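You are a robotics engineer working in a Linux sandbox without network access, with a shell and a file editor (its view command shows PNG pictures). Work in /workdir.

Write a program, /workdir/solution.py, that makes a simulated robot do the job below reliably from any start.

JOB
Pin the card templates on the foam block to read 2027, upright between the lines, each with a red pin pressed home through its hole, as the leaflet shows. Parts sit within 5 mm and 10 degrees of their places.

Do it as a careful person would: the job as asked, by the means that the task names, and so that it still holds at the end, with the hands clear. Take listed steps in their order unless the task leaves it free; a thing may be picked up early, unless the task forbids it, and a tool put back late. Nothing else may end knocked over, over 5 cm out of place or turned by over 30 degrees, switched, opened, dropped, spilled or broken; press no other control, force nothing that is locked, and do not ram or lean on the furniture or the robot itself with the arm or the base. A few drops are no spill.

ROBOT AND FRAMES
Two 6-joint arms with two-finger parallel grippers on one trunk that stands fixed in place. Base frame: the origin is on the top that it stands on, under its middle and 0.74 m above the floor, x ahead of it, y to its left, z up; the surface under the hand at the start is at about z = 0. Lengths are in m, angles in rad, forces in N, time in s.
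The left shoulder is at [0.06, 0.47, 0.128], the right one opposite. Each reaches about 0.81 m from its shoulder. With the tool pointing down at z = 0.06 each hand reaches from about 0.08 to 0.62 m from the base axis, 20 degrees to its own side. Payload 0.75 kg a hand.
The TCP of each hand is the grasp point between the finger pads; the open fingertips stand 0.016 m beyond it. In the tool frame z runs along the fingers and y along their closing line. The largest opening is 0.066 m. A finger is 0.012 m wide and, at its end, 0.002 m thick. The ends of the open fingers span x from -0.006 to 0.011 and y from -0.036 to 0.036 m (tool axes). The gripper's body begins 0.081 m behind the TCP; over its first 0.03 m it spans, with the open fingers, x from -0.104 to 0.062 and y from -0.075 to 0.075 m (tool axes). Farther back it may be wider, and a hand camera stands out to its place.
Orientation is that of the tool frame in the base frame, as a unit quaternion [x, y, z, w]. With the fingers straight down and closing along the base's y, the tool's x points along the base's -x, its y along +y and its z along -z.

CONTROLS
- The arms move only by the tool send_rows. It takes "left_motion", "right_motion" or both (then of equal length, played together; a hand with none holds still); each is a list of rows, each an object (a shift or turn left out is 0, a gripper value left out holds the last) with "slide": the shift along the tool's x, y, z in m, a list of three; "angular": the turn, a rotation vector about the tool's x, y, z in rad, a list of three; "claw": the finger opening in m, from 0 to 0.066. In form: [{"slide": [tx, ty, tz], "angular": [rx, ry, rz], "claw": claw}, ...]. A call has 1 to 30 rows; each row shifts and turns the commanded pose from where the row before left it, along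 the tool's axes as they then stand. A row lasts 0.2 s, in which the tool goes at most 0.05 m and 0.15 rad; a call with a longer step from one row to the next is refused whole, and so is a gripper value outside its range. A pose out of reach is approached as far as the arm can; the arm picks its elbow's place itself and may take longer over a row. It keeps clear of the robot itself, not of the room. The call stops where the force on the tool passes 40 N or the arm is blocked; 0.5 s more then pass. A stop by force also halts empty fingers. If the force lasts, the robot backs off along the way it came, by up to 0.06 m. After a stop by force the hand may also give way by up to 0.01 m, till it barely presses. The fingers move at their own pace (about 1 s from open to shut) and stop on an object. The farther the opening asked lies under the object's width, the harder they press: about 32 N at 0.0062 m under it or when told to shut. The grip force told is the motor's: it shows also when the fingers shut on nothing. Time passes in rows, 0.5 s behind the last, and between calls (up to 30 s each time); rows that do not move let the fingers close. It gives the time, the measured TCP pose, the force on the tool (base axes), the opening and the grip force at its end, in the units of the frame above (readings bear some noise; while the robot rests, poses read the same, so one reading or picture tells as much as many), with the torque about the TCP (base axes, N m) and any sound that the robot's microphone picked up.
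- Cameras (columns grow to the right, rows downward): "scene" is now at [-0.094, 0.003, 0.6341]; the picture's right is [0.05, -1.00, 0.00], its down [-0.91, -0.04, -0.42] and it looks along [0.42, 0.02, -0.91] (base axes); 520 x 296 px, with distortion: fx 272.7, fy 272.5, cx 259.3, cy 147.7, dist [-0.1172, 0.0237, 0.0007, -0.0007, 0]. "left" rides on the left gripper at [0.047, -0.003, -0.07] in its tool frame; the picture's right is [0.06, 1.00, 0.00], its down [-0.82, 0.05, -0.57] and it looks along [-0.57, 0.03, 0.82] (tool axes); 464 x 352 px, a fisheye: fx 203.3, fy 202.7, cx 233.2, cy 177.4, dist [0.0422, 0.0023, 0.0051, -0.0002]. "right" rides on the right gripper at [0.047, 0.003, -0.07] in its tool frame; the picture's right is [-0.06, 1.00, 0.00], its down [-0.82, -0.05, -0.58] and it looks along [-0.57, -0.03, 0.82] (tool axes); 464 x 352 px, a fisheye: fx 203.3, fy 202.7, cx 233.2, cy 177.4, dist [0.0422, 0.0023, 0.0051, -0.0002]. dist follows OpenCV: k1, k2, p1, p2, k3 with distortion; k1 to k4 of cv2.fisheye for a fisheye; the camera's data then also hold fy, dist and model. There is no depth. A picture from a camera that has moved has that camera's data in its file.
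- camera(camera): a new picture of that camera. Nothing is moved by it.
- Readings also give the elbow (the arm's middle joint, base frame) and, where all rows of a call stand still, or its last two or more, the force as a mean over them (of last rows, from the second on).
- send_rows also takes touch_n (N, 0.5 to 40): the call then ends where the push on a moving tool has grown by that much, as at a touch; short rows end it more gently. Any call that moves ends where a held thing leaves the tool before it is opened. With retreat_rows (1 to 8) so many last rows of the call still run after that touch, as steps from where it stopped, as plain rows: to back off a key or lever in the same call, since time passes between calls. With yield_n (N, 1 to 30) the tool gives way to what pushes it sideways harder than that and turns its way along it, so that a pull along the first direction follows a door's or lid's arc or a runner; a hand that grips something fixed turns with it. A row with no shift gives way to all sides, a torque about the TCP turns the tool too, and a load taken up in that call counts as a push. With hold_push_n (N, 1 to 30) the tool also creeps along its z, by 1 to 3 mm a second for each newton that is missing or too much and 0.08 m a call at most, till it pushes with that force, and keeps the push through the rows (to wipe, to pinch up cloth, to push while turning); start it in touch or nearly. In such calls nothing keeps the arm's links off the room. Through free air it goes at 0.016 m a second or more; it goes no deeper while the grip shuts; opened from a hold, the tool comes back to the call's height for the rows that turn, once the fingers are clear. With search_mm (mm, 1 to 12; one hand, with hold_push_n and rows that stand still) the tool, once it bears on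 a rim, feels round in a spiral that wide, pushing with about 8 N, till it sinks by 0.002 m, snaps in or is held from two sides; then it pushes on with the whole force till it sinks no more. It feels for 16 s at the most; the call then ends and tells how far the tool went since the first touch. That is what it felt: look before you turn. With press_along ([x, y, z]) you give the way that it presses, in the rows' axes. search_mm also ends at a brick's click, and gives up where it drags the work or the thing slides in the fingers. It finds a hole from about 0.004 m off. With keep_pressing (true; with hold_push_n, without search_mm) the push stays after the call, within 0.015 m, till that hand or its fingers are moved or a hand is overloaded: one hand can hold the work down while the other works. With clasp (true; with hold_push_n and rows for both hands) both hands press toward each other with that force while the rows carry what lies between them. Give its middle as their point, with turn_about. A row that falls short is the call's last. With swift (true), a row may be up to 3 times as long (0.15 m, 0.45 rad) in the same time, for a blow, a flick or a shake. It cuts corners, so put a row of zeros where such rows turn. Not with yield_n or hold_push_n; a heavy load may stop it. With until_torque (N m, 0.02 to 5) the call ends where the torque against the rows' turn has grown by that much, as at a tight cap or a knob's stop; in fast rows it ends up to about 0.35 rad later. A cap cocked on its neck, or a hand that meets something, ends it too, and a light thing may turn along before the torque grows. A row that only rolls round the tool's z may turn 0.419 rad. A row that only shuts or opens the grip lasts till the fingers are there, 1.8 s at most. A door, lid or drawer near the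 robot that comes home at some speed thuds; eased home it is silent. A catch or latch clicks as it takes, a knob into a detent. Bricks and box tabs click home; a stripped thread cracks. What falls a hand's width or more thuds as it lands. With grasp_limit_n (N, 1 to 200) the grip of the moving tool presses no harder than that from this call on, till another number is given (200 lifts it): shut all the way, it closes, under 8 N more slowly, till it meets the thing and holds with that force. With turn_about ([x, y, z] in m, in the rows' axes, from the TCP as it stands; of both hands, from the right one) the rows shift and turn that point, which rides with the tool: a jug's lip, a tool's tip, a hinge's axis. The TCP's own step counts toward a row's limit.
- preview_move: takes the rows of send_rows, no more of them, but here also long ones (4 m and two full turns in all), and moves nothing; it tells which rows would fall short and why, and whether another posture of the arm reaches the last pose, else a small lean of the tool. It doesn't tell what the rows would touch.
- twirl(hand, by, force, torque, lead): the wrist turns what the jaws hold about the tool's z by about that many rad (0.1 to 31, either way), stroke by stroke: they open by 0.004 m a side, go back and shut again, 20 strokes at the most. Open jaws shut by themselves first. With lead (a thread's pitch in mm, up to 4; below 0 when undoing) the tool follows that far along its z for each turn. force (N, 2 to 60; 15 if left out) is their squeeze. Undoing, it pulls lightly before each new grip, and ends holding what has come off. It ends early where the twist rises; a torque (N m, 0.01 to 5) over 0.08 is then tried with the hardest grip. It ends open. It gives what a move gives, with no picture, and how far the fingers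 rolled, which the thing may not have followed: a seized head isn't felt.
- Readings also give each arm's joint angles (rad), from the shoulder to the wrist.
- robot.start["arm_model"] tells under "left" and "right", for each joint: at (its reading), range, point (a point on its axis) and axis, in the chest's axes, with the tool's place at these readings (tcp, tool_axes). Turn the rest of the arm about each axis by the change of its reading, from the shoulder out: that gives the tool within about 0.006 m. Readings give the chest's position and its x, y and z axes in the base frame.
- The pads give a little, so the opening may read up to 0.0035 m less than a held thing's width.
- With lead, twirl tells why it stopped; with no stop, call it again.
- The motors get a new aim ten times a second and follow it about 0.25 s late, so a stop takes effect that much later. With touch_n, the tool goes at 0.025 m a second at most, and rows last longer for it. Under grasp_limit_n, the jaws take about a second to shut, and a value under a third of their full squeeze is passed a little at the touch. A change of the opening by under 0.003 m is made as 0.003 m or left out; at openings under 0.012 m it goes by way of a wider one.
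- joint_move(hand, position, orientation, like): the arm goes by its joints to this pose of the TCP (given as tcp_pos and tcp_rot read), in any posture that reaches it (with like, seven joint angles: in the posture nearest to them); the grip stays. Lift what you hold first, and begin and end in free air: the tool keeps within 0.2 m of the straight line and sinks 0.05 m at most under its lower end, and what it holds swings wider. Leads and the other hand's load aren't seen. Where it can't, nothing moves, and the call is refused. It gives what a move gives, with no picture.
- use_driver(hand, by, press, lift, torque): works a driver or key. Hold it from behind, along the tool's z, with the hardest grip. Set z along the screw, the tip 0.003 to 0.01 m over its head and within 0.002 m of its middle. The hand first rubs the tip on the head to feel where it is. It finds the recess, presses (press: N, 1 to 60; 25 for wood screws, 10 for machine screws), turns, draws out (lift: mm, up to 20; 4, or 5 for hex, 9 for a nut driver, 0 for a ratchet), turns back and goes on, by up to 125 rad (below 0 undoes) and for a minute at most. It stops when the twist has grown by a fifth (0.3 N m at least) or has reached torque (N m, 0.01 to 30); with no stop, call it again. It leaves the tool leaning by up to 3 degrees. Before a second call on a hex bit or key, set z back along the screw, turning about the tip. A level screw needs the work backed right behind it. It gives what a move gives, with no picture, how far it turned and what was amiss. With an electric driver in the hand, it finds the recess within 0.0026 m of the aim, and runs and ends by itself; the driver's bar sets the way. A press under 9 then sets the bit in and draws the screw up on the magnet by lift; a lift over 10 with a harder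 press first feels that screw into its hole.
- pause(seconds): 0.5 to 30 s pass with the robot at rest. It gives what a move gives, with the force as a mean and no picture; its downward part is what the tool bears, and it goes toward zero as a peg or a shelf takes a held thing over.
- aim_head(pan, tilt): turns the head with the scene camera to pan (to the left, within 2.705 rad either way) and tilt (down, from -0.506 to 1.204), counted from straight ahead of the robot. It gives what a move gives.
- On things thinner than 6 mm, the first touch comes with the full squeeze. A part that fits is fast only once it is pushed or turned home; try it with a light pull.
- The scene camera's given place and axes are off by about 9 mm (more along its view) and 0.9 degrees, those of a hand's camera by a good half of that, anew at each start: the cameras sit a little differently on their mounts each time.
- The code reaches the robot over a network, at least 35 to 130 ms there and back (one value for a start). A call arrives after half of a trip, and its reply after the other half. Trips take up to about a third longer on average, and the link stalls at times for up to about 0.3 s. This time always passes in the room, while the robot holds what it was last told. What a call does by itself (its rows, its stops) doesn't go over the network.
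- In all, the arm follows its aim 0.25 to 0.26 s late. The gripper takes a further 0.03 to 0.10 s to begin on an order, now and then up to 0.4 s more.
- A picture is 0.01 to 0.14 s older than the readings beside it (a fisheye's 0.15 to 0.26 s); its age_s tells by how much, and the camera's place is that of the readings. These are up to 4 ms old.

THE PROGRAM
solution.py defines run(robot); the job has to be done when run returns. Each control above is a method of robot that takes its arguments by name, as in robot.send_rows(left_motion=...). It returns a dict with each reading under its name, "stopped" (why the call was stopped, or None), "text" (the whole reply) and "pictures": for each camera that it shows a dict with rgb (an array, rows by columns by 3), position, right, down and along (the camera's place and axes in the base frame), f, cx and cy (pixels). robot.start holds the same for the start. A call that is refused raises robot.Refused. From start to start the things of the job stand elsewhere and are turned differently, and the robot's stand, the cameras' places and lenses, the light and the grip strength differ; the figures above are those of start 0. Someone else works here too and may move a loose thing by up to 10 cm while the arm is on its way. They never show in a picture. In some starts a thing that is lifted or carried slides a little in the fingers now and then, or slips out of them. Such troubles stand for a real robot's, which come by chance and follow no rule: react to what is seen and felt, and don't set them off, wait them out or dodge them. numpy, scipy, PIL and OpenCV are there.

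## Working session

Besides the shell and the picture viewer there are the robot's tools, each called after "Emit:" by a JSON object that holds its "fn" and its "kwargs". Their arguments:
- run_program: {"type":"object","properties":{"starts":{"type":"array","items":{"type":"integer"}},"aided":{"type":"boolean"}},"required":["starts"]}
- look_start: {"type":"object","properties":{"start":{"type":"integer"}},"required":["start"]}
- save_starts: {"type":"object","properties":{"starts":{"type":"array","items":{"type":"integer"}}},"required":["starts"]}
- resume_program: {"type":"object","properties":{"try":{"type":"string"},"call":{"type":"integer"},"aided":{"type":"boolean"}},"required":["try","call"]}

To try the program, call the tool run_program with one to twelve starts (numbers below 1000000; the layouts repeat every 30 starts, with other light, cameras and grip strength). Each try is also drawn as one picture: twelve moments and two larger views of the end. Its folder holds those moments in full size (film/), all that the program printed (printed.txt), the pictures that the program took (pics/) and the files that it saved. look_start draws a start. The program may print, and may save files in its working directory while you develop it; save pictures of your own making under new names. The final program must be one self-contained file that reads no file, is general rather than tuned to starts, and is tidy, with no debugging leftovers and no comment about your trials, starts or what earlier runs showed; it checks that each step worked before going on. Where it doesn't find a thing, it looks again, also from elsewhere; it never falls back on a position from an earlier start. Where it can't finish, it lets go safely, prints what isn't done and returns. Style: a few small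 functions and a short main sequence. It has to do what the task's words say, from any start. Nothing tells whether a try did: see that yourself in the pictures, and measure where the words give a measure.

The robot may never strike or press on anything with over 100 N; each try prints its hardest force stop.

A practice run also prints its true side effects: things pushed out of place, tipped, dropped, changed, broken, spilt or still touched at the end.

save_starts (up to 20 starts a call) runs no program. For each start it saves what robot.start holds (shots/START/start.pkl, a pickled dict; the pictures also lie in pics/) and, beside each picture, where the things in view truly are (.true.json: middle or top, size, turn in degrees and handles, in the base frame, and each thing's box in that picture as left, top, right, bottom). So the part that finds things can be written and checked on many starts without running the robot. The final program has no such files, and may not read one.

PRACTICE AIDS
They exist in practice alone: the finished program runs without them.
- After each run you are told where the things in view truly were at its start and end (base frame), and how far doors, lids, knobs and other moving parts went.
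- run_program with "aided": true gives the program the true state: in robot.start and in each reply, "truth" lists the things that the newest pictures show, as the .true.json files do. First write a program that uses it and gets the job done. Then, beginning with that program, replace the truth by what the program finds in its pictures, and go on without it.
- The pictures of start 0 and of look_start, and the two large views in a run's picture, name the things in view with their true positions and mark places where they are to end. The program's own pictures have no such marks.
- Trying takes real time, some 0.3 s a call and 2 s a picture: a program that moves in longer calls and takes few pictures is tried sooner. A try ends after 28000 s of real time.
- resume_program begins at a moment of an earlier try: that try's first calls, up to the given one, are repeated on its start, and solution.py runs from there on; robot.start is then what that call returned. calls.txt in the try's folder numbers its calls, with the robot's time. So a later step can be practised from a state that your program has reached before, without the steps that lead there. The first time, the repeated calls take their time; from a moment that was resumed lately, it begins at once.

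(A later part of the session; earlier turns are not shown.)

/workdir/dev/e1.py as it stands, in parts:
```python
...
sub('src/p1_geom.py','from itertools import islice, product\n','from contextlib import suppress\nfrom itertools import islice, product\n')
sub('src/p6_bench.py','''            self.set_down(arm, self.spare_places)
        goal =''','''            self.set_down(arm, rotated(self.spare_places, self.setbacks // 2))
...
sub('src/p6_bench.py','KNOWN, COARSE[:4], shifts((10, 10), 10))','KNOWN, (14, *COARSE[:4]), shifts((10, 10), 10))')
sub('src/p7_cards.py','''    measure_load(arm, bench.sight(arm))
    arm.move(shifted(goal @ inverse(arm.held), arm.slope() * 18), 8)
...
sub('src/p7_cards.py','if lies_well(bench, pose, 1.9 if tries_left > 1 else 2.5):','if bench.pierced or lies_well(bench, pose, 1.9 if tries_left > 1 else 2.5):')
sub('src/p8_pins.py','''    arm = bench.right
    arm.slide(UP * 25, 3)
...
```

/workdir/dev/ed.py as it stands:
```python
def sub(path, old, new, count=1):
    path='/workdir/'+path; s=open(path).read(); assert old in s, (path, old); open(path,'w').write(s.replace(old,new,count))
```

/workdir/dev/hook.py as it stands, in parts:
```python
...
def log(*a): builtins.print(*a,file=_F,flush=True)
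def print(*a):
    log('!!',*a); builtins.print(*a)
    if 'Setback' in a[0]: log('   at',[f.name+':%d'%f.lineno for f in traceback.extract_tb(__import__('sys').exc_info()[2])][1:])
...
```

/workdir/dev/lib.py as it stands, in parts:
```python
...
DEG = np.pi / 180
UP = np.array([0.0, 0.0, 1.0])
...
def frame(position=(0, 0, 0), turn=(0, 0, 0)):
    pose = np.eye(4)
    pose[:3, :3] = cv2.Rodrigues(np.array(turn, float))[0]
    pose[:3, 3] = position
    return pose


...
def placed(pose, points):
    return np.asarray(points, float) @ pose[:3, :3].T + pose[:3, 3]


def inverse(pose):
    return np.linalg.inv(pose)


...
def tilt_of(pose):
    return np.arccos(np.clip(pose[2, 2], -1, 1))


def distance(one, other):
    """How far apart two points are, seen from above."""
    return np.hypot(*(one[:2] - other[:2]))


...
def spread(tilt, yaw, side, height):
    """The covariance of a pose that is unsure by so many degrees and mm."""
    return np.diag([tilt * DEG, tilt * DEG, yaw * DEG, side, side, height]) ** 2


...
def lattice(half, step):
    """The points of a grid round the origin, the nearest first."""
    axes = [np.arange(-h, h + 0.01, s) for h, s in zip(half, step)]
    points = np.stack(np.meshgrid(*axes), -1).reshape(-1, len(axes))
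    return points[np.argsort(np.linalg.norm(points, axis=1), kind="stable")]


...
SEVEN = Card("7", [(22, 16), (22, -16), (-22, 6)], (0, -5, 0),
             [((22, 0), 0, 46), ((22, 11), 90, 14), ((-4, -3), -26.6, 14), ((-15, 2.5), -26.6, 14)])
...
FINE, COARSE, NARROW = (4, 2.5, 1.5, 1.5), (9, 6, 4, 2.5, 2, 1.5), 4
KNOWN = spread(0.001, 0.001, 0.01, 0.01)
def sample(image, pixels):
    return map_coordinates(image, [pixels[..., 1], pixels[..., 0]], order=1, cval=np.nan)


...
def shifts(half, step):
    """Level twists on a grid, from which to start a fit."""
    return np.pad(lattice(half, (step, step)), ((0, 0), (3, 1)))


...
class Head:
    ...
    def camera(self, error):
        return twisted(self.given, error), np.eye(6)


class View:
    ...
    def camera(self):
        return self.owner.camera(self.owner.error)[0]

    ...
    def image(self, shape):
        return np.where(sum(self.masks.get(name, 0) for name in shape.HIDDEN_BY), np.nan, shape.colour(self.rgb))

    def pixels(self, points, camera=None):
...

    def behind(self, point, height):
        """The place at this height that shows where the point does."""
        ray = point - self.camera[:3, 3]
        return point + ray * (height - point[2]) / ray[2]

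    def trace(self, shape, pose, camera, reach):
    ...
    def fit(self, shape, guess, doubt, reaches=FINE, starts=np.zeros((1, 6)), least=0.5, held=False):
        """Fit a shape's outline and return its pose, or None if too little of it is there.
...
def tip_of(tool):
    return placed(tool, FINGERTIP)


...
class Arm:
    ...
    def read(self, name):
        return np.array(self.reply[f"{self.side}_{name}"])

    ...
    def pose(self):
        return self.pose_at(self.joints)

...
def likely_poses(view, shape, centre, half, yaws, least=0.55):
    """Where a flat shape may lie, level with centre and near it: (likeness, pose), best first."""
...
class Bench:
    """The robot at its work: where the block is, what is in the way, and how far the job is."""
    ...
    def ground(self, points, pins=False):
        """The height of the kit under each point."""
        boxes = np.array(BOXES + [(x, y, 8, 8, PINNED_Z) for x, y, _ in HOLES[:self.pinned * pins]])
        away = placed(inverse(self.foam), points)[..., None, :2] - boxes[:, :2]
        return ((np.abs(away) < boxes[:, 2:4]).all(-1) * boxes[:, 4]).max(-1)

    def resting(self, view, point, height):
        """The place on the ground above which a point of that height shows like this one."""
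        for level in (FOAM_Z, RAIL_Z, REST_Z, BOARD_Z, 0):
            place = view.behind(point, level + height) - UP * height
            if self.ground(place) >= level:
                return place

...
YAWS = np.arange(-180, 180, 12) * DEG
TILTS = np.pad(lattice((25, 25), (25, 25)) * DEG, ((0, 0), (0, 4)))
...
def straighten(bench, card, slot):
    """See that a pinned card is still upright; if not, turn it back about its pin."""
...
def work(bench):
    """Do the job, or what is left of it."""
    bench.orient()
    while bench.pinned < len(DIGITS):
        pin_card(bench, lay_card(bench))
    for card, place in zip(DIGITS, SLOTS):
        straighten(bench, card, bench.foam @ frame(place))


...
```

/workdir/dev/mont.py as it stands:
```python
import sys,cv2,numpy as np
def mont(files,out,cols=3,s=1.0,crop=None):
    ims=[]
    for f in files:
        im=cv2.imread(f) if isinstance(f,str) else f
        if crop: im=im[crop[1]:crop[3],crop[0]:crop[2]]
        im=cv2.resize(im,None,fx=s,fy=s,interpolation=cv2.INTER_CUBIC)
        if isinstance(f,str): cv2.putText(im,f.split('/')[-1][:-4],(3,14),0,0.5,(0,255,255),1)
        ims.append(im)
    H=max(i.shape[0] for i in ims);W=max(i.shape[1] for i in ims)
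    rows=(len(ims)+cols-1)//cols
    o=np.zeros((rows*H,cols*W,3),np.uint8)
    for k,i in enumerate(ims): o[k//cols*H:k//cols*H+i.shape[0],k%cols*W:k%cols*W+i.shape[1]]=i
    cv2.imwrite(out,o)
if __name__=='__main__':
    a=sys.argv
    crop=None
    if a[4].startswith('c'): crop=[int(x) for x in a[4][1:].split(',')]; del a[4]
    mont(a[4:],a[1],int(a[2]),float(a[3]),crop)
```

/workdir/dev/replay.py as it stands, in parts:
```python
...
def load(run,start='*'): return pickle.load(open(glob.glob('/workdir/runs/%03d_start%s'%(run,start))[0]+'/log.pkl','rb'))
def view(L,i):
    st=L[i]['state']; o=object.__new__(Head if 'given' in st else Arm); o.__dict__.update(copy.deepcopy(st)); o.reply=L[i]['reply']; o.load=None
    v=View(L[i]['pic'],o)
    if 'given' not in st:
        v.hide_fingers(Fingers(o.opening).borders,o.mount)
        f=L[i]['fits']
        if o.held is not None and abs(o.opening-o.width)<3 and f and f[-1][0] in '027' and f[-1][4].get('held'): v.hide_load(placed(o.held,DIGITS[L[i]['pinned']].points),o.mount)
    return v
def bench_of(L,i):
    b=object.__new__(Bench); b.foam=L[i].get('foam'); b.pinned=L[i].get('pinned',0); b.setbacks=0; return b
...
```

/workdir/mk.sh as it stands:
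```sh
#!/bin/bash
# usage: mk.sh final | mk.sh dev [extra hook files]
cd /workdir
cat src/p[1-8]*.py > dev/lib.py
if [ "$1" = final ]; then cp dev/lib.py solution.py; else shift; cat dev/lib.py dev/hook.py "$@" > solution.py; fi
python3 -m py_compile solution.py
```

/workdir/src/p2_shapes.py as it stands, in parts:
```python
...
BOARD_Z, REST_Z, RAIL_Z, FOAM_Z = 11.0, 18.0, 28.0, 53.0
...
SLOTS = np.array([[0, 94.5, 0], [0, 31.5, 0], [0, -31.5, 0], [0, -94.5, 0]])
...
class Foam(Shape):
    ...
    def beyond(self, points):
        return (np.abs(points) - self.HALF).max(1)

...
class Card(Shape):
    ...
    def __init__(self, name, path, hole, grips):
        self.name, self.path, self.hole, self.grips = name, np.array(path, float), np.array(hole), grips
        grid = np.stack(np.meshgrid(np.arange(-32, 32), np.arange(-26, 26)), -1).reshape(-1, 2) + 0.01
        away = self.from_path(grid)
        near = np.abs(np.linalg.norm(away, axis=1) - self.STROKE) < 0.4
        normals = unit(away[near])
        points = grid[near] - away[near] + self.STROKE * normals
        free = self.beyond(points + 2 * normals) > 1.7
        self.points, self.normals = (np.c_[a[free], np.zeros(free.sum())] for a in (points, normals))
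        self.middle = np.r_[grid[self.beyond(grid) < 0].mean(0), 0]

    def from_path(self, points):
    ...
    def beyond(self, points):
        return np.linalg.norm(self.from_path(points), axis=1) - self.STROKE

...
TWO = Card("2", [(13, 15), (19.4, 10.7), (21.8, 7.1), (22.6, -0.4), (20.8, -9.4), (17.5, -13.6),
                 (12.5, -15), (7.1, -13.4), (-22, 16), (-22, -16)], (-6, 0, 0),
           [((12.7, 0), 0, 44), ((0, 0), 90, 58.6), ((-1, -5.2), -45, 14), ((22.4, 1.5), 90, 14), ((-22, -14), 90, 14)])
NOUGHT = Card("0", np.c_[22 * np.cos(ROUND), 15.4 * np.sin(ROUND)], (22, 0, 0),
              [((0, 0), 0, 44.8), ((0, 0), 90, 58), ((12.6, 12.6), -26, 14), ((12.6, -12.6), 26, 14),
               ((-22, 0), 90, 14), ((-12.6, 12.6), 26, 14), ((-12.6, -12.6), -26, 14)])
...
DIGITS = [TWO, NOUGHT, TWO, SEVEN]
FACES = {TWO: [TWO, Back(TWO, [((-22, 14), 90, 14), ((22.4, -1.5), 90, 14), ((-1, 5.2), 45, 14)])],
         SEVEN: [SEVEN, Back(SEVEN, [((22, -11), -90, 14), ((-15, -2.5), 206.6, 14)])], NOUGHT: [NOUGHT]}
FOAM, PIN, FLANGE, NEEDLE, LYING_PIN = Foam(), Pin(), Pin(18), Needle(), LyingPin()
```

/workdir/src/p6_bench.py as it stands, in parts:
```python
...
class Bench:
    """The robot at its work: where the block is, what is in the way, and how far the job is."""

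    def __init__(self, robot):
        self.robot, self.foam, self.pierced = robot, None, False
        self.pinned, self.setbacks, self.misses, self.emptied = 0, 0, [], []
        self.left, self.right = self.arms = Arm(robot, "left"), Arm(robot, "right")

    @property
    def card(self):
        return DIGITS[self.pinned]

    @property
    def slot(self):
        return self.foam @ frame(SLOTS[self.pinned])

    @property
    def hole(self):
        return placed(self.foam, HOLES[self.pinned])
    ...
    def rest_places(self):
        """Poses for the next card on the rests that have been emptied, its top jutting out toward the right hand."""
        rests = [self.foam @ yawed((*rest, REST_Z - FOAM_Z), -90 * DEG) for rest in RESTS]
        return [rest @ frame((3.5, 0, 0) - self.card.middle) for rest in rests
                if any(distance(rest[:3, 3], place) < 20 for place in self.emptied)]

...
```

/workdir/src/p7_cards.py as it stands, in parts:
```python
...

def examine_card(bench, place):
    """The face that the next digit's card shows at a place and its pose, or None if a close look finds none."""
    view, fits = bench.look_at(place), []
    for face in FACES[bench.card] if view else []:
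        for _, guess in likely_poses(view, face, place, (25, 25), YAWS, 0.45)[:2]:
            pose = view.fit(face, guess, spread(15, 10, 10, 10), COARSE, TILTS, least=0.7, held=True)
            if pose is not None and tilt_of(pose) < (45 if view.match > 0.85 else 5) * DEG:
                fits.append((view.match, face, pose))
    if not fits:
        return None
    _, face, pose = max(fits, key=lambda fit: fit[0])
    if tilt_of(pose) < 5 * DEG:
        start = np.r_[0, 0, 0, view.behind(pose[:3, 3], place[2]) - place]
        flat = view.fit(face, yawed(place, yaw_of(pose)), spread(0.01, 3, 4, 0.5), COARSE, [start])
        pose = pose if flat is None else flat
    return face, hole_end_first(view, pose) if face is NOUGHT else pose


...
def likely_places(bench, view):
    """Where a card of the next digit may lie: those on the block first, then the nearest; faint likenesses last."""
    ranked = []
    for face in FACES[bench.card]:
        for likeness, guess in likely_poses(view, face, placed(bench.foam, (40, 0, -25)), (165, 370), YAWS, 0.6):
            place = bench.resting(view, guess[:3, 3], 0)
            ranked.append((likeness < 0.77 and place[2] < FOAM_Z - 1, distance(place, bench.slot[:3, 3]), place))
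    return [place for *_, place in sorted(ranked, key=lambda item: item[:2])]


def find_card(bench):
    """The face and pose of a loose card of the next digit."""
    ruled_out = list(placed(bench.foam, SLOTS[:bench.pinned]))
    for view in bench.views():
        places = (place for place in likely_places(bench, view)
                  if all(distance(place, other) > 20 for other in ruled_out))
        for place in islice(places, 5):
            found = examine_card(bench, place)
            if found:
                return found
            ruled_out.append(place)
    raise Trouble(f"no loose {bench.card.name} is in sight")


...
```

```bash
cd /workdir; mkdir -p old/c15; cp src/* old/c15; for s in 3 10 18 21 29; do echo == $s; grep -A16 "DROP 0" runs/046_start$s/log.txt | grep -v "Foam\|  at " | head -8 | cut -c1-140; done; python3 - <<'EOF'
import pickle,cv2,numpy as np,sys
sys.path.insert(0,'dev')
from replay import *
ims=[]
for s in (3,10,18,21):
    L=load(46,s)
    hs=[i for i,e in enumerate(L) if 'given' in e['state']]
    i=hs[-3]; v=view(L,i); c=v.pixels(placed(L[i]['foam'],(0,80,0))).astype(int)
    ims.append(cv2.resize(L[i]['pic']['rgb'][c[1]-40:c[1]+40,c[0]-55:c[0]+55,::-1],(464,352),interpolation=cv2.INTER_CUBIC))
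    js=[j for j in range(hs[-3],len(L)) if 'given' not in L[j]['state']]
    print(s,hs[-3:],js)
    ims+= [L[j]['pic']['rgb'][...,::-1] for j in js[:2]]
mont(ims,'v/a.png',3)
EOF
```

```text
== 3
 DROP 0 (12.0 62.5 53.4 | -0.8 -0.4 -0.5)
!! Setback with 1 digits pinned: test drop.
SLOT 1 call 165 t 253
!! Setback with 1 digits pinned: no loose 0 is in sight.
== 10
 DROP 0 (5.4 50.9 52.2 | -1.0 -0.3 -0.5)
!! Setback with 1 digits pinned: test drop.
SLOT 1 call 166 t 247
!! Setback with 1 digits pinned: no loose 0 is in sight.
== 18
 DROP 0 (14.5 67.9 47.2 | -1.0 -0.2 -1.0)
!! Setback with 1 digits pinned: test drop.
SLOT 1 call 259 t 431
    v84 l 0 m=0.77 (145.3 147.1 58.3 | 16.3 -22.1 170.5) cam [0. 0. 0.] [0. 0. 0.]
!! Setback with 1 digits pinned: no loose 0 is in sight.
== 21
 DROP 0 (11.3 47.4 48.9 | -0.2 -0.4 -0.3)
!! Setback with 1 digits pinned: test drop.
SLOT 1 call 171 t 266
    v57 l 0 m=0.76 (200.2 90.8 63.6 | -12.4 -19.9 -176.5) cam [0. 0. 0.] [0. 0. 0.]
!! Setback with 1 digits pinned: no loose 0 is in sight.
== 29
 DROP 0 (10.0 66.4 51.4 | -0.9 -0.8 0.2)
!! Setback with 1 digits pinned: test drop.
SLOT 1 call 249 t 430
    v81 l 0 m=0.80 (247.2 171.7 52.7 | 5.2 -0.6 175.1) cam [0. 0. 0.] [0. 0. 0.]
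    v81 l 0 m=0.32 NONE (229.3 151.5 53.0 | 0.0 0.0 168.0) cam [0. 0. 0.] [0. 0. 0.]
!! Setback with 1 digits pinned: no loose 0 is in sight.
--
 DROP 0 (6.6 32.3 46.5 | 0.5 0.1 -0.1)
3 [212, 213, 214] [215, 216, 217, 218, 219, 220]
10 [212, 213, 214] [215, 216, 217, 218, 219, 220]
18 [246, 247, 249] [248, 250, 251, 252, 253, 254, 255]
21 [225, 227, 228] [226, 229, 230, 231, 232, 233, 234]
```

View /workdir/v/a.png

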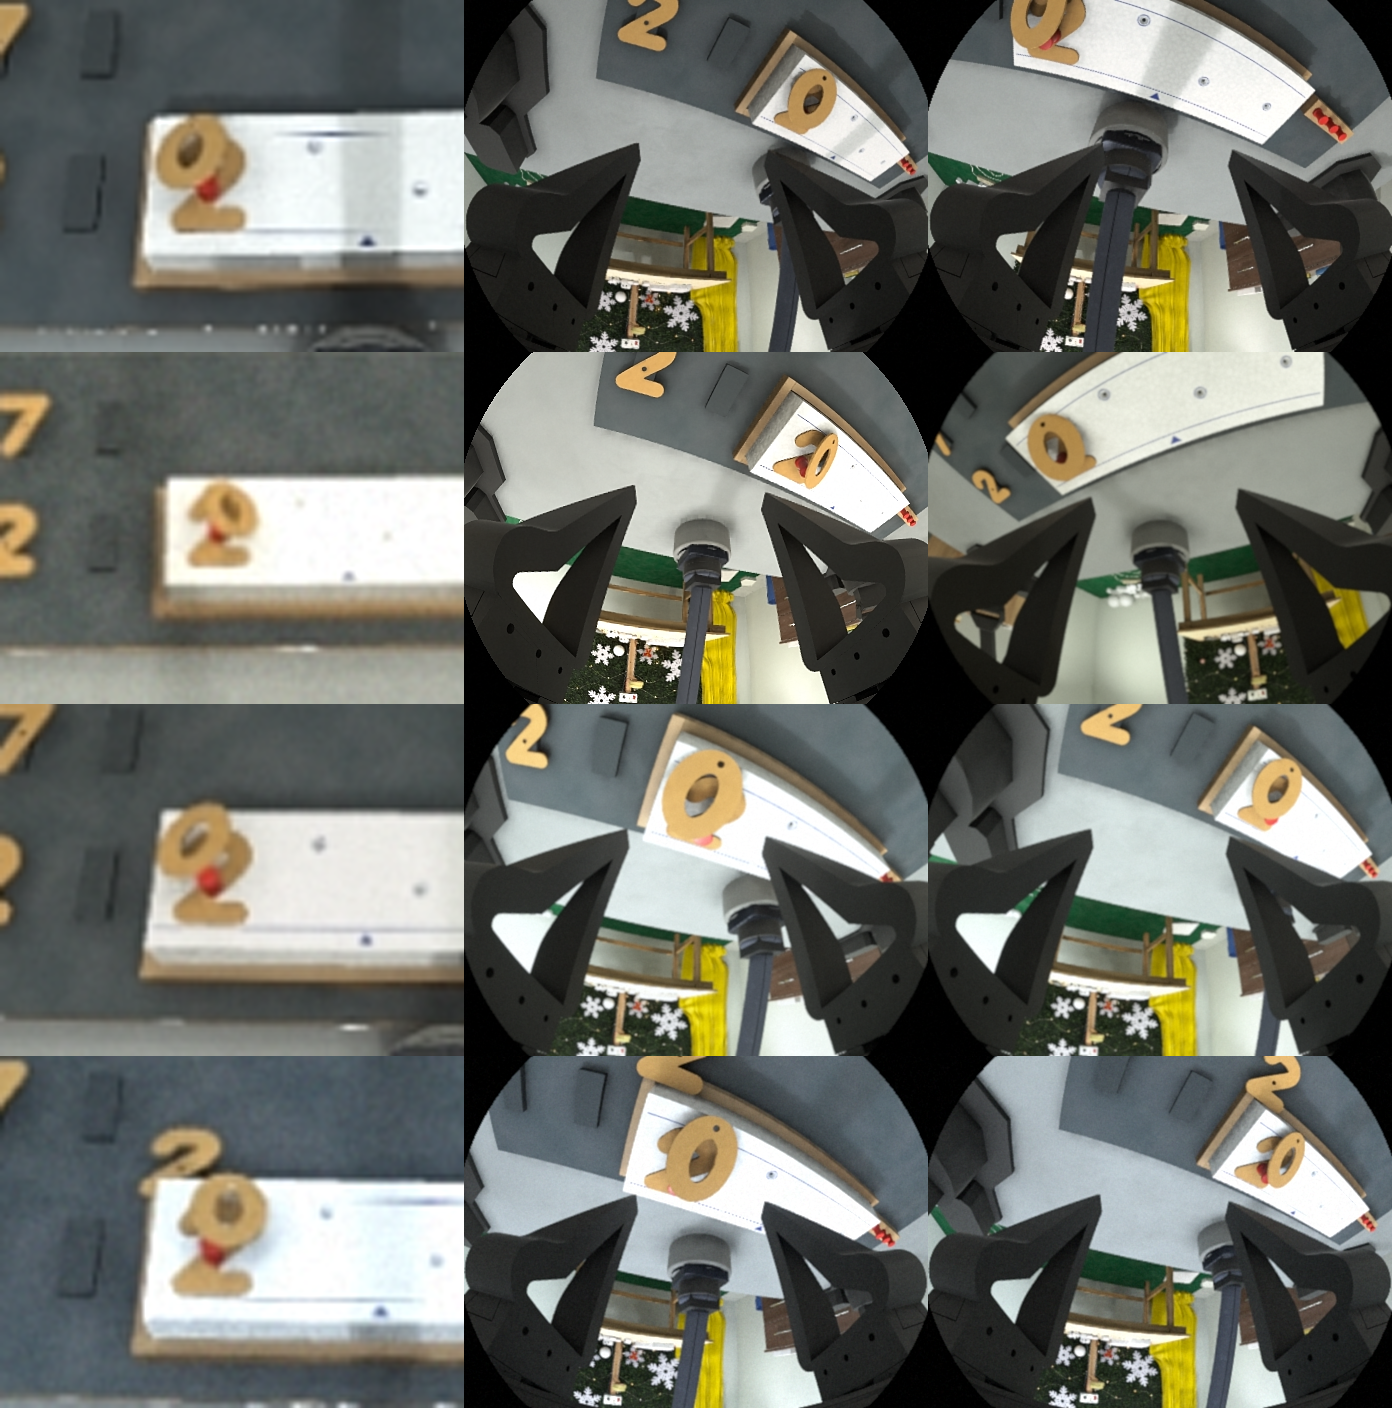

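```bash
cd /workdir/dev; cat > sl.py <<'EOF'
from replay import *
import os
for d in sorted(glob.glob('/workdir/runs/0*_start*')):
    if not os.path.exists(d+'/sends.pkl') or int(d.split('/')[-1][:3]) in (40,41,42): continue
    if 'left the tool' not in open(d+'/log.txt').read(): continue
    S=pickle.load(open(d+'/sends.pkl','rb')); L=pickle.load(open(d+'/log.pkl','rb'))
    foam=[e['foam'] for e in L if e.get('foam') is not None][-1]
    T=open(d+'/log.txt').read()
    import re
    for m in re.finditer(r'#(\d+) stopped in row (\d+) \((\w+) hand\): the held',T):
        n=int(m[1]); side=m[3]
        pk=[(int(x[3]),x[1],x[2]) for x in re.finditer(r'pick \w+ (\S+) w (\S+) .*call (\d+)',T) if int(x[3])<n][-1]
        s=[s for s in S if s['side']==side and s['n']>=n][0]; before=[s for s in S if s['side']==side and s['n']<n][-1]
        print(d.split('/')[-1],side[0],pk[1:],'+%d row %s'%(n-pk[0],m[2]),placed(inverse(foam),tip_of(before['pose'])).round(),placed(inverse(foam),tip_of(s['pose'])).round())
EOF
python3 sl.py; cd ..; grep -v "^    v" runs/046_start4/log.txt | grep -A70 "DROP 7" | cut -c1-170 | grep -v "  at \|SLOT" | sed 's/true two.*seven/true seven/' | head -60
```

```text
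 DROP 7 (140.5 204.2 40.3 | -7.7 -27.9 168.5)
!! Setback with 3 digits pinned: test drop.
  found card 7 (141.3 204.6 -42.0 | 0.0 -0.0 152.5)
     true seven [271 206  12] 63 0; block [131  -1  32] -90 0
  pick left 7 w 14 h-117 l19 call 474
  miss [-0.4 -0.   1.8] F [-0.1 -1.7  6.7]
  grip 13.3 8.3
  inhand shift (0.1 0.9 -0.3 | -2.3 1.0 -0.9) 13.3
  set_down left 7 (115.2 185.8 -35.0 | 0.0 0.0 -90.0) call 489
!! Setback with 3 digits pinned: the rows must be a list of 1 to 30 entries.
  #492 heard: thud
  found card 7 (145.4 201.5 -41.4 | 10.3 -5.1 151.8)
     true seven [275 203  14] 63 11; block [131  -1  32] -90 0
  pick left 7 w 14 h-117 l10 call 506
!! Setback with 3 digits pinned: something is in the left hand's way.
  found card 7 (142.6 199.1 -44.6 | 11.0 -6.3 151.9)
     true seven [275 203  14] 63 11; block [131  -1  32] -90 0
  pick left 7 w 14 h126 l28 call 534
  miss [ 2.2 -2.8  4. ] F [-1.2  2.4 12. ]
!! Setback with 3 digits pinned: the left hand has no proper hold.
  found card 7 (140.2 200.3 -42.0 | 0.0 -0.0 145.5)
     true seven [270 202  12] 56 0; block [131  -1  32] -90 0
  pick left 7 w 14 h-124 l0 call 564
!! Setback with 3 digits pinned: something is in the left hand's way.
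  found card 7 (140.1 200.5 -42.0 | 0.0 -0.0 145.3)
     true seven [270 202  12] 56 0; block [131  -1  32] -90 0
  pick left 7 w 14 h-124 l0 call 592
!! Setback with 3 digits pinned: something is in the left hand's way.
  found card 7 (139.9 200.3 -42.0 | 0.0 -0.0 145.5)
     true seven [270 202  12] 56 0; block [131  -1  32] -90 0
  pick left 7 w 14 h-124 l0 call 620
!! Setback with 3 digits pinned: something is in the left hand's way.
  found card 7 (140.2 200.4 -42.0 | 0.0 -0.0 145.4)
     true seven [270 202  12] 56 0; block [131  -1  32] -90 0
  pick left 7 w 14 h-124 l0 call 648
!! Setback with 3 digits pinned: something is in the left hand's way.
  found card 7 (140.2 200.7 -42.0 | 0.0 -0.0 145.4)
     true seven [270 202  12] 56 0; block [131  -1  32] -90 0
  pick left 7 w 14 h119 l33 call 676
!! Setback with 3 digits pinned: something is in the left hand's way.
  found card 7 (140.1 200.3 -42.1 | 0.0 -0.0 145.5)
     true seven [271 202  12] 56 0; block [131  -1  32] -90 0
  pick left 7 w 14 h-124 l0 call 702
  miss [1.3 0.  2.3] F [-1.1  0.2  8.6]
  grip 13.3 8.4
  set_down left 7 (115.2 185.8 -35.0 | 0.0 0.0 -90.0) call 717
  found card 7 (115.7 183.7 -35.0 | -0.0 0.0 -90.6)
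     true seven [247 185  19] -180 0; block [131  -1  32] -90 0
  pick right 7 w 46 h-90 l34 call 734
  miss [ 0.2 -0.3  0.4] F [0.3 2.2 2.4]
  grip 45.1 8.8
  inhand shift (-1.3 -0.6 3.4 | 2.1 1.3 -0.6) 45.1
  place right h0 l33 call 749Traceback (most recent call last):
  File "/workdir/dev/sl.py", line 5, in <module>
    if 'left the tool' not in open(d+'/log.txt').read(): continue
                              ~~~~^^^^^^^^^^^^^^
FileNotFoundError: [Errno 2] No such file or directory: '/workdir/runs/018_start1/log.txt'
```

```bash
cd /workdir/dev; sed -i "s|if not os.path.exists(d+'/sends.pkl') or|if not os.path.exists(d+'/log.txt') or not os.path.exists(d+'/sends.pkl') or|" sl.py; python3 sl.py; cat q7.py | head -50
```

```text
from replay import *
import lib,time
L=load(23,11)
class Stop(Exception): pass
def fake(bench,arm,shape,pose,grip,width): raise Stop(arm,grip,width)
def txt(t): return 'h%d l%d'%(np.arctan2(t[0,1],-t[1,1])/DEG,np.arccos(-t[2,2])/DEG)
def mk(foam,k):
    b=bench_of(L,0); b.misses=[]; b.foam=foam; b.pinned=k
    b.arms=b.left,b.right=[view(L,[i for i,l in enumerate(L) if l['state'].get('side')==s][0]).owner for s in ('left','right')]
    return b
def plan(b,shape,pose,goals):
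    ch=b.choose; rec=[]
    def c(ways,p): rec.append(ch(ways,p)); return rec[-1]
    b.choose=c; lib.pick=fake
    try: lift(b,shape,pose,goals)
    except Stop: pass
    finally: del b.choose
    arm,(t,),_,grip,w,goal,_=rec[-1]
    return goal,'%s w%d %s>%s t%d r%d'%(arm.side[0],w,txt(pose@grip),txt(t),tilt_of(goal)/DEG,min(arm.room(t),arm.room(raised(t,40)),arm.room(pose@grip),99))
if __name__=='__main__':
  for c in [(131,0),(131,50),(131,-50),(181,0),(181,50),(231,-100),(231,50),(231,100)]:
    foam=frame((*c,53)); t0=time.time(); out=[]
    for k,r in enumerate([(114,182),(10,182),(10,258),(114,258)]):
        b=mk(foam,k); pose=foam@frame((*r,-35))
        b.emptied=[placed(foam,(*q,0)) for q in [(114,182),(10,182),(10,258),(114,258)][:k]]
        rel=[p for p in b.rest_places if reaches_slot(b,p)]; goals=[b.slot]+rel+b.spare_places
        g,s=plan(b,b.card,pose,goals)
        if g[2,3]<28: s+=' RELAY%s '%(inverse(foam)@g)[:2,3].astype(int)+plan(b,b.card,g,goals)[1]
        w=b.choose(pin_ways(b,[yawed(placed(foam,(22,-270+28*k,-39.5)),h*DEG) for h in (-25,-50,0,-75)],STANDING_GRIPS),'')
        l=next(b.suited(pin_ways(b,[p@LYING_PIN.AXIS for p in b.spare_places],LYING_GRIPS)),None)
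        out.append(s+' nrel %d'%len(rel))
    print(c,'%.0fs'%(time.time()-t0)); print('   '+'\n   '.join(out),flush=True)Traceback (most recent call last):
  File "/workdir/dev/sl.py", line 7, in <module>
    foam=[e['foam'] for e in L if e.get('foam') is not None][-1]
         ~~~~~~~~~~~~~~~~~~~~~~~~~~~~~~~~~~~~~~~~~~~~~~~~~~~^^^^
IndexError: list index out of range
```

```bash
cd /workdir/dev; sed -i "s|in (40,41,42)|in (*range(24),40,41,42)|" sl.py; python3 sl.py
```

```text
024_start11 l ('7', '14') +17 row 8 [114. 254.  47.] [130. 105.  65.]
026_start24 l ('2', '44') +16 row 2 [ 23. 263.  24.] [ 27. 260.  48.]
026_start28 l ('2', '14') +11 row 2 [60. 41.  0.] [60. 42. -1.]
027_start31 r ('7', '14') +16 row 3 [ 95.  -9. -29.] [95. -9. 12.]
031_start114 r ('7', '14') +21 row 6 [ -3. -91.  21.] [ -3. -95.  10.]
037_start1058 r ('7', '14') +18 row 2 [123.  10.  11.] [123.  12.  49.]
038_start128 l ('2', '44') +15 row 3 [ 22. 259. -18.] [ 22. 258.  21.]
038_start128 l ('2', '14') +12 row 2 [-24. 254. -34.] [-27. 253. -37.]
038_start128 r ('2', '44') +14 row 4 [117. 167. -35.] [117. 166. -26.]
039_start128 l ('2', '44') +17 row 25 [ 26. 258.  45.] [ 64. 220.  52.]
043_start139 l ('2', '44') +20 row 3 [119.   0. -34.] [117.  -1. -39.]
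043_start141 l ('2', '44') +13 row 7 [128. 182. -39.] [129. 182. -19.]
046_start18 l ('2', '44') +14 row 4 [116. 168. -39.] [115. 168. -26.]
046_start29 l ('2', '14') +13 row 5 [113. 151. -42.] [111. 152. -31.]
046_start29 l ('2', '14') +13 row 6 [131.  88. -42.] [130.  91. -29.]
046_start29 l ('7', '14') +17 row 8 [143.  95.  48.] [ 79. -34.  51.]
046_start6 l ('2', '44') +47 row 6 [110.  50. -42.] [110.  51. -28.]
046_start6 l ('2', '44') +112 row 5 [129. -63. -42.] [128. -61. -33.]
046_start6 l ('2', '14') +18 row 27 [ 82. -24.  48.] [ 25. -36.  49.]
```

```bash
cd /workdir/dev; cat > lean.py <<'EOF'
from replay import *
import time
NAME={'2':'two','0':'nought','7':'seven'}
def body(face):
    g=lattice((30,24,0),(3,3,1)); return g[face.beyond(g[:,:2])<-2.5]+UP*face.TOP
def cover(v,face,pose):
    im=v.image(face); c=sample(im,v.pixels(placed(pose,body(face))))
    return np.mean(c[np.isfinite(c)]>0.55*np.nanpercentile(c,80))
if __name__=='__main__':
  L=load(46,3); print([t for t in L[-1]['truth'] if 'nought' in t['name']])
  for s,card,k in [(3,NOUGHT,0),(10,NOUGHT,0),(18,NOUGHT,0),(21,NOUGHT,0),(21,TWO,0)]:
    L=load(46,s); hs=[i for i,e in enumerate(L) if 'given' in e['state']]
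    i=hs[-3]; b=bench_of(L,i)
    t=max([t for t in L[i]['truth'] if NAME[card.name] in t['name']],key=lambda t:t['tilt']); c=np.array(t['centre'])*1000
    print('==',s,card.name,c,t['yaw'],t['tilt'])
    for i in hs[-3:]:
        v=view(L,i); v.fit(FOAM,b.foam,KNOWN,FINE,shifts((8,8),8))
        r=likely_poses(v,card,placed(b.foam,(40,0,-25)),(165,370),YAWS,0.3)
        print('  head',[(round(float(q),2),int(distance(b.resting(v,p[:3,3],0),c))) for q,p in r[:8]])
    for j in [j for j in range(hs[-3],len(L)) if 'given' not in L[j]['state']]:
        v=view(L,j); px=v.pixels(c)
        if np.hypot(*(px-[233,177]))>170: continue
        place=np.r_[c[:2],b.ground(c)]; out=[]
        for face in FACES[card]:
          for q,g in likely_poses(v,face,place,(25,25),YAWS,0.2)[:2]:
            p=v.fit(face,g,spread(15,10,10,10),COARSE,TILTS,least=0.3,held=True)
            out.append('%s %.2f m%.2f '%(face.name[:1],q,v.match)+('' if p is None else 'c%.2f %s t%d'%(cover(v,face,p),(p[:3,3]-c).round(),tilt_of(p)/DEG)))
        print('  hand',j,int(np.linalg.norm(v.camera[:3,3]-c)),' | '.join(out))
EOF
python3 lean.py
```

```text
[{'name': 'punched card nought', 'centre': [0.147, 0.105, 0.065], 'size': [0.045, 0.058, 0.002], 'yaw': -87.0, 'tilt': 26, 'foot_top_z': [0.048, 0.082]}]
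== 3 0 [147. 105.  65.] -87.0 26
  head [(0.63, 3), (0.49, 156), (0.47, 122), (0.44, 100), (0.43, 217), (0.42, 191), (0.41, 302), (0.39, 200)]
  head [(0.61, 3), (0.49, 216), (0.49, 155), (0.46, 122), (0.46, 106), (0.43, 190), (0.43, 200), (0.42, 169)]
  head [(0.63, 3), (0.48, 155), (0.44, 101), (0.43, 123), (0.43, 230), (0.43, 199), (0.43, 433), (0.43, 190)]
  hand 215 197 0 0.63 m0.84 c1.00 [ 1. -1. -4.] t18
  hand 218 245 0 0.49 m0.92 c1.00 [ 5.  4. -0.] t20
  hand 219 224 0 0.56 m0.80 c1.00 [ 1.  2. -3.] t25 | 0 0.32 m0.35 c0.80 [-21. -15. -20.] t18
  hand 220 387 0 0.26 m0.57 c0.80 [ 23.  10. -34.] t12
== 10 0 [239. -16.  67.] -98.0 31
  head [(0.56, 7), (0.47, 171), (0.45, 353), (0.44, 367), (0.44, 293), (0.43, 441), (0.4, 207), (0.39, 251)]
  head [(0.53, 7), (0.48, 171), (0.44, 94), (0.43, 245), (0.43, 347), (0.43, 255), (0.43, 295), (0.42, 437)]
  head [(0.57, 6), (0.47, 169), (0.47, 434), (0.46, 140), (0.44, 78), (0.44, 216), (0.44, 334), (0.43, 314)]
  hand 215 203 0 0.40 m0.35 c0.78 [ -8.   6. -14.] t13 | 0 0.40 m0.26 
  hand 216 179 0 0.58 m0.79 c1.00 [ 1. -6.  0.] t10 | 0 0.21 m0.21 
  hand 218 248 0 0.50 m0.48 c0.97 [-26.   2. -17.] t21 | 0 0.39 m0.83 c1.00 [-1. -4.  1.] t34
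  hand 219 230 0 0.58 m0.88 c1.00 [ 1. -5. -3.] t27 | 0 0.46 m0.88 c1.00 [ 1. -4. -3.] t29
  hand 220 370 
== 18 0 [151. 157.  64.] -94.0 23
  head [(0.58, 7), (0.48, 143), (0.44, 243), (0.42, 169), (0.41, 180), (0.41, 183), (0.41, 289), (0.4, 227)]
  head [(0.6, 7), (0.52, 313), (0.49, 142), (0.47, 185), (0.41, 170), (0.41, 243), (0.41, 112), (0.4, 315)]
  head [(0.6, 6), (0.48, 142), (0.47, 273), (0.46, 110), (0.46, 389), (0.43, 174), (0.43, 170), (0.41, 190)]
  hand 248 120 0 0.57 m0.77 c0.99 [ -6. -10.  -4.] t26
  hand 250 185 0 0.72 m0.83 c1.00 [-11. -12.  -7.] t23 | 0 0.27 m0.33 c0.32 [  6.   9. -27.] t52
  hand 253 224 0 0.59 m0.82 c1.00 [ -2. -10.  -1.] t18 | 0 0.20 m0.19 
  hand 254 216 0 0.58 m0.86 c1.00 [-10.  -8.  -7.] t25
  hand 255 398 0 0.28 m0.19  | 0 0.26 m0.78 c1.00 [ 10.  -7. -29.] t8
== 21 0 [198.  86.  65.] -92.0 24
  head [(0.68, 9), (0.45, 194), (0.45, 51), (0.44, 99), (0.44, 167), (0.43, 55), (0.43, 335), (0.41, 205)]
  head [(0.66, 9), (0.49, 305), (0.47, 56), (0.45, 171), (0.42, 49), (0.42, 197), (0.42, 204), (0.42, 207)]
  head [(0.67, 9), (0.5, 135), (0.46, 457), (0.44, 55), (0.43, 197), (0.43, 49), (0.42, 430), (0.42, 210)]
  hand 226 133 0 0.59 m0.80 c0.99 [ 4.  4. -2.] t23 | 0 0.24 m0.22 
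  hand 229 212 0 0.57 m0.89 c1.00 [ 1.  2. -3.] t22 | 0 0.40 m0.34 c0.93 [-26.  13. -13.] t34
  hand 232 254 0 0.48 m0.77 c1.00 [-1.  3. -1.] t19 | 0 0.46 m0.46 c0.80 [-15.  19. -13.] t12
  hand 233 215 0 0.58 m0.87 c0.98 [ 2.  5. -2.] t23
  hand 234 366 0 0.29 m0.39 c0.32 [ 31.   0. -22.] t18 | 0 0.28 m0.44 c0.59 [ 37. -30. -13.] t47
== 21 2 [252. 124.  20.] -92.0 17
  head [(0.62, 72), (0.61, 144), (0.52, 320), (0.51, 262), (0.5, 103), (0.48, 6), (0.47, 352), (0.45, 232)]
  head [(0.61, 71), (0.61, 143), (0.53, 322), (0.52, 118), (0.51, 260), (0.51, 142), (0.48, 6), (0.47, 353)]
  head [(0.62, 145), (0.6, 71), (0.53, 320), (0.53, 6), (0.52, 261), (0.51, 117), (0.51, 144), (0.49, 507)]
  hand 232 238 2 0.76 m0.99 c1.00 [ 3.  2. -1.] t16 | 2 0.35 m0.34 c0.64 [35.  5. 25.] t45 | o 0.53 m0.67 c0.84 [ 3.  2. -1.] t15 | o 0.43 m0.40 c0.80 [-17.  -2.  -0.] t16
  hand 234 400 2 0.58 m1.00 c1.00 [ 1. 13.  2.] t19 | 2 0.33 m0.34 c1.00 [-26. -27.  -7.] t53 | o 0.43 m0.73 c0.87 [ 0. 15.  1.] t19 | o 0.43 m0.45 c0.81 [ 14.  30. -12.] t20
```

```bash
cd /workdir; python3 - <<'EOF'
import sys; sys.path.insert(0,'dev')
from ed import sub
sub('src/p2_shapes.py','''        self.middle = np.r_[grid[self.beyond(grid) < 0].mean(0), 0]
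''','''        self.body = np.pad(grid[self.beyond(grid) < -2.5], ((0, 0), (0, 1)))
''')
sub('src/p6_bench.py','self.card.middle)','self.card.body.mean(0))')
sub('src/p6_bench.py','''    @property
    def hole(self):
''','''    def by_pinned_digit(self, point, within):
        return any(distance(point, slot) < within for slot in placed(self.foam, SLOTS[:self.pinned]))

    @property
    def hole(self):
''')
sub('src/p7_cards.py','''def examine_card(bench, place):
''','''def is_loose_card(bench, view, face, pose):
    """Whether a fitted outline is filled with a card's colour, and is no pinned digit's."""
    colours = sample(view.image(face), view.pixels(placed(pose, face.body + UP * face.TOP)))
    filled = np.mean(colours < 0.55 * np.percentile(np.nan_to_num(colours), 80)) < 0.05
    pinned = tilt_of(pose) < 10 * DEG and bench.by_pinned_digit(pose[:3, 3], 8)
    return filled and not pinned and tilt_of(pose) < 45 * DEG


def examine_card(bench, place):
''')
sub('src/p7_cards.py','''YAWS, 0.45)[:2]:''','''YAWS, 0.35)[:2]:''')
sub('src/p7_cards.py','''            if pose is not None and tilt_of(pose) < (45 if view.match > 0.85 else 5) * DEG:
''','''            if pose is not None and is_loose_card(bench, view, face, pose):
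''')
sub('src/p7_cards.py','''    """Where a card of the next digit may lie: those on the block first, then the nearest; faint likenesses last."""
''','''    """Where a card of the next digit may lie: the clear likenesses, nearest to its slot first, then the faint ones."""
''')
sub('src/p7_cards.py','''(165, 370), YAWS, 0.6):
            place = bench.resting(view, guess[:3, 3], 0)
            ranked.append((likeness < 0.77 and place[2] < FOAM_Z - 1, distance(place, bench.slot[:3, 3]), place))
    return [place for *_, place in sorted(ranked, key=lambda item: item[:2])]
''','''(165, 370), YAWS, 0.45):
            place = bench.resting(view, guess[:3, 3], 0)
            clear = likeness > (0.6 if place[2] > RAIL_Z + 1 else 0.77) and not bench.by_pinned_digit(place, 20)
            ranked.append((not clear, distance(place, bench.slot[:3, 3]) if clear else -likeness, place))
    return [place for *_, place in sorted(ranked, key=lambda item: item[:2])]
''')
sub('src/p7_cards.py','''    ruled_out = list(placed(bench.foam, SLOTS[:bench.pinned]))
''','''    ruled_out = []
''')
EOF
./mk.sh dev; cd dev; cat > cov.py <<'EOF'
from replay import *
print([c.body.mean(0) for c in DIGITS])
out=[]
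for d in sorted(glob.glob('/workdir/runs/03[7-9]_start*')+glob.glob('/workdir/runs/04[2346]_start*')):
    try: L=pickle.load(open(d+'/log.pkl','rb'))
    except Exception: continue
    for i,e in enumerate(L):
        fs=[f for f in e['fits'] if f[4].get('least')==0.7 and f[5] is not None]
        if not fs: continue
        v=view(L,i); v.masks.pop('load',None)
        for f in e['fits']:
            if f[0]=='Foam': v.fit(FOAM,f[1],f[2],*f[3],**f[4])
        faces={f.name:f for c in FACES.values() for f in c}
        best=max(f[6] for f in fs)
        for f in fs:
            face=faces[f[0]]; pose=f[5]
            c=sample(v.image(face), v.pixels(placed(pose, face.body + UP * face.TOP)))
            bad=np.mean(c<0.55*np.percentile(np.nan_to_num(c),80))
            out.append((f[6]==best,f[6],bad))
            if (f[6]==best and bad>0.02) or (f[6]<best and bad<0.08 and f[6]<best-0.05): print(d.split('/')[-1],i,f[0],'best' if f[6]==best else 'other','m %.2f bad %.3f tilt %d'%(f[6],bad,tilt_of(pose)/DEG),placed(inverse(e['foam']),pose[:3,3]).round())
o=np.array(out); print(len(o),(o[:,0]==1).sum(),np.percentile(o[o[:,0]==0,2],[0,10,50]))
EOF
python3 cov.py | awk '{k=$1" "$3" "$4} c[k]++<3'; cd ..; grep -n "pick left 7 w 14 h-124 l0 call 592" -A8 runs/046_start4/log.txt | cut -c1-130
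```

```text
[array([-1.48, -0.52,  0.  ]), array([0.01, 0.01, 0.  ]), array([-1.48, -0.52,  0.  ]), array([ 7.58, -1.75,  0.  ])]
042_start2 31 overturned 7 other m 0.76 bad 0.017 tilt 25 [102.  37. -43.]
042_start3 24 7 other m 0.74 bad 0.062 tilt 55 [121. -14. -39.]
042_start4 30 7 other m 0.78 bad 0.016 tilt 28 [105. -11. -52.]
042_start4 64 7 other m 0.72 bad 0.017 tilt 29 [107. -18. -39.]
042_start4 72 7 other m 0.76 bad 0.022 tilt 27 [118. -28. -52.]
043_start137 40 2 best m 0.95 bad 0.029 tilt 1 [-0. 95. -1.]
044_start25 50 2 best m 0.95 bad 0.022 tilt 1 [-1. 94. -1.]
044_start25 156 overturned 7 other m 0.80 bad 0.011 tilt 60 [134. 260. -33.]
044_start26 127 2 best m 0.96 bad 0.048 tilt 0 [ -0. -32.  -1.]
044_start8 178 overturned 7 other m 0.81 bad 0.009 tilt 50 [127. 248. -35.]
044_start8 231 overturned 7 other m 0.76 bad 0.010 tilt 46 [ 20. -93.  10.]
044_start8 245 overturned 7 other m 0.77 bad 0.010 tilt 46 [ 20. -92.   9.]
046_start4 152 overturned 7 other m 0.76 bad 0.017 tilt 25 [120. 206. -49.]
046_start4 162 overturned 7 other m 0.75 bad 0.016 tilt 26 [127. 206. -42.]
046_start4 170 overturned 7 other m 0.75 bad 0.015 tilt 25 [125. 204. -43.]
046_start6 190 overturned 7 other m 0.71 bad 0.076 tilt 52 [105.   1. -43.]
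459 428 [0.   0.01 0.02]
469:  pick left 7 w 14 h-124 l0 call 592
470-    v188 l 7 m=0.98 (270.0 207.9 10.9 | 0.0 0.0 145.5) cam [ 0.6 -0.1 -0.5] [ 0.1 -1.1  0.6]
471-    v189 l 7 m=0.98 (270.1 208.2 11.0 | 0.0 0.0 145.4) cam [ 0.1  0.  -0. ] [-0.2 -0.2 -0.3]
472-    v190 l 7 m=0.96 (270.1 208.1 10.9 | 0.0 0.0 145.4) cam [0.  0.1 0.1] [0.1 0.  0.1]
473-!! Setback with 3 digits pinned: something is in the left hand's way.
474-   at ['work:1385', 'g:1466', 'lay_card:1142', 'lift:1002', 'take:997', 'g:1466', 'pick:957', 'descend:684']
475-    v191 h Foam m=0.97 (131.7 6.1 53.0 | -0.0 -0.0 0.4) cam [ 0.2  0.4 -0.1] [ 1.9 -0.9 -1.8]
476-    v192 r Foam m=0.99 (131.7 6.1 53.0 | -0.0 -0.0 0.4) cam [0.5 1.3 0.4] [ 2.4  5.2 -3.2]
477-    v193 l Foam m=0.98 (131.7 6.1 53.0 | -0.0 -0.0 0.4) cam [0.4 0.9 0.6] [ 2.6  5.7 -6.7]
```

```bash
cd /workdir; python3 - <<'EOF'
import sys; sys.path.insert(0,'dev')
from ed import sub
sub('src/p3_view.py','''    def behind(self, point, height):
        """The place at this height that shows where the point does."""
        ray = point - self.camera[:3, 3]
        return point + ray * (height - point[2]) / ray[2]
''','''    def behind(self, points, height):
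        """The places at this height that show where the points do."""
        rays = points - self.camera[:3, 3]
        return points + rays * (height - points[..., 2:]) / rays[..., 2:]
''')
sub('src/p6_bench.py','''    def by_pinned_digit(self, point, within):
        return any(distance(point, slot) < within for slot in placed(self.foam, SLOTS[:self.pinned]))

''','''    @property
    def pinned_cards(self):
        return [(card, self.foam @ frame(slot)) for card, slot in zip(DIGITS, SLOTS[:self.pinned])]

''')
sub('src/p7_cards.py','''    """Whether a fitted outline is filled with a card's colour, and is no pinned digit's."""
    colours = sample(view.image(face), view.pixels(placed(pose, face.body + UP * face.TOP)))
    filled = np.mean(colours < 0.55 * np.percentile(np.nan_to_num(colours), 80)) < 0.05
    pinned = tilt_of(pose) < 10 * DEG and bench.by_pinned_digit(pose[:3, 3], 8)
    return filled and not pinned and tilt_of(pose) < 45 * DEG
''','''    """Whether a fitted outline is filled with a card's colour, and not just with that of the pinned digits."""
    body = placed(pose, face.body + UP * face.TOP)
    colours, under = sample(view.image(face), view.pixels(body)), view.behind(body, FOAM_Z + face.TOP)
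    gaps = np.mean(colours < 0.55 * np.percentile(np.nan_to_num(colours), 80))
    pinned = sum(np.mean(card.beyond(placed(inverse(slot), under)[:, :2]) < 1) for card, slot in bench.pinned_cards)
    return (gaps < 0.05 or view.match > 0.85) and pinned < 0.8 and tilt_of(pose) < 45 * DEG
''')
sub('src/p7_cards.py','''            clear = likeness > (0.6 if place[2] > RAIL_Z + 1 else 0.77) and not bench.by_pinned_digit(place, 20)
''','''            free = all(distance(place, slot[:3, 3]) > 20 for _, slot in bench.pinned_cards)
            clear = free and likeness > (0.6 if place[2] > RAIL_Z + 1 else 0.77)
''')
sub('src/p8_pins.py','''    for card, place in zip(DIGITS, SLOTS):
        straighten(bench, card, bench.foam @ frame(place))
''','''    for card, slot in bench.pinned_cards:
        straighten(bench, card, slot)
''')
EOF
./mk.sh dev; cd dev; cat > fp.py <<'EOF'
from replay import *
import lib
def prep(L,i):
    v=view(L,i); v.masks.pop('load',None)
    for f in L[i]['fits']:
        if f[0]=='Foam': v.fit(FOAM,f[1],f[2],*f[3],**f[4])
    return v
_il=lib.is_loose_card
def il(b,v,face,pose):
    r=_il(b,v,face,pose); body=placed(pose,face.body+UP*2); u=v.behind(body,55)
    c=sample(v.image(face), v.pixels(body))
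    REC.append('%s m%.2f g%.2f p%.2f t%d %s'%(face.name[:1]+face.name[-1],v.match,np.mean(c<0.55*np.percentile(np.nan_to_num(c),80)),sum(np.mean(k.beyond(placed(inverse(s),u)[:,:2])<1) for k,s in b.pinned_cards),tilt_of(pose)/DEG,'YES' if r else ''))
    return r
lib.is_loose_card=il
def ex(L,i,place,card,pinned):
    global REC; REC=[]
    b=bench_of(L,i); b.pinned=pinned; v=prep(L,i); b.look_at=lambda p:v; Bench.card=card
    r=lib.examine_card(b,place); return r,REC
if __name__=='__main__':
  if sys.argv[1]=='a':
    for s in (135,136,138,140,143,146):
        L=load(43,s)
        for k,i in enumerate(range(len(L)-4,len(L))):
            for card in (TWO,NOUGHT,SEVEN):
                r,rec=ex(L,i,placed(L[i]['foam'],SLOTS[k]),card,4)
                if r or (rec and card is not DIGITS[k]): print('pinned',s,DIGITS[k].name,rec,flush=True)
    for s,js in [(18,(248,250)),(21,(226,229)),(3,(215,219)),(10,(216,219))]:
        L=load(46,s); c=np.array([t for t in L[-1]['truth'] or L[js[0]]['truth'] if 'nought' in t['name']][0]['centre'])*1000
        for j in js:
            r,rec=ex(L,j,np.r_[c[:2],53],NOUGHT,1); print('lean',s,j,rec,r and (r[1][:3,3]-c).round(),flush=True)
  else:
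    for s in (135,136,138,140,143,146,145):
        L=load(43,s)
        for i,e in enumerate(L):
            fs=[f for f in e['fits'] if f[4].get('least')==0.7 and f[5] is not None]
            if not fs: continue
            f=max(fs,key=lambda f:f[6]); place=np.r_[f[5][:2,3],f[1][2,3]]
            for card in (TWO,NOUGHT,SEVEN):
                r,rec=ex(L,i,place,card,e['pinned'])
                if (card.name!=f[0] and rec) or (card.name==f[0] and (not r or r[0] is not card)): print('loose',s,i,f[0],rec,flush=True)
EOF
(OMP_NUM_THREADS=1 python3 fp.py a > /tmp/a.txt &  OMP_NUM_THREADS=1 python3 fp.py b > /tmp/b.txt; wait); cat /tmp/a.txt /tmp/b.txt | cut -c1-200
```

```text
lean 18 248 ['00 m0.77 g0.01 p0.39 t26 YES'] [-8. -9. -5.]
lean 18 250 ['00 m0.83 g0.00 p0.48 t23 YES'] [-11. -12.  -7.]
lean 21 226 ['00 m0.80 g0.01 p0.39 t23 YES'] [ 3.  5. -2.]
lean 21 229 ['00 m0.89 g0.00 p0.25 t22 YES'] [ 1.  2. -3.]
lean 3 215 ['00 m0.84 g0.00 p0.47 t18 YES'] [ 1. -1. -4.]
lean 3 219 ['00 m0.80 g0.01 p0.35 t25 YES'] [ 1.  2. -3.]
lean 10 216 ['00 m0.82 g0.00 p0.63 t23 YES'] [ 0. -2. -3.]
lean 10 219 ['00 m0.88 g0.00 p0.47 t27 YES', '00 m0.88 g0.00 p0.46 t29 YES'] [ 1. -5. -3.]
```

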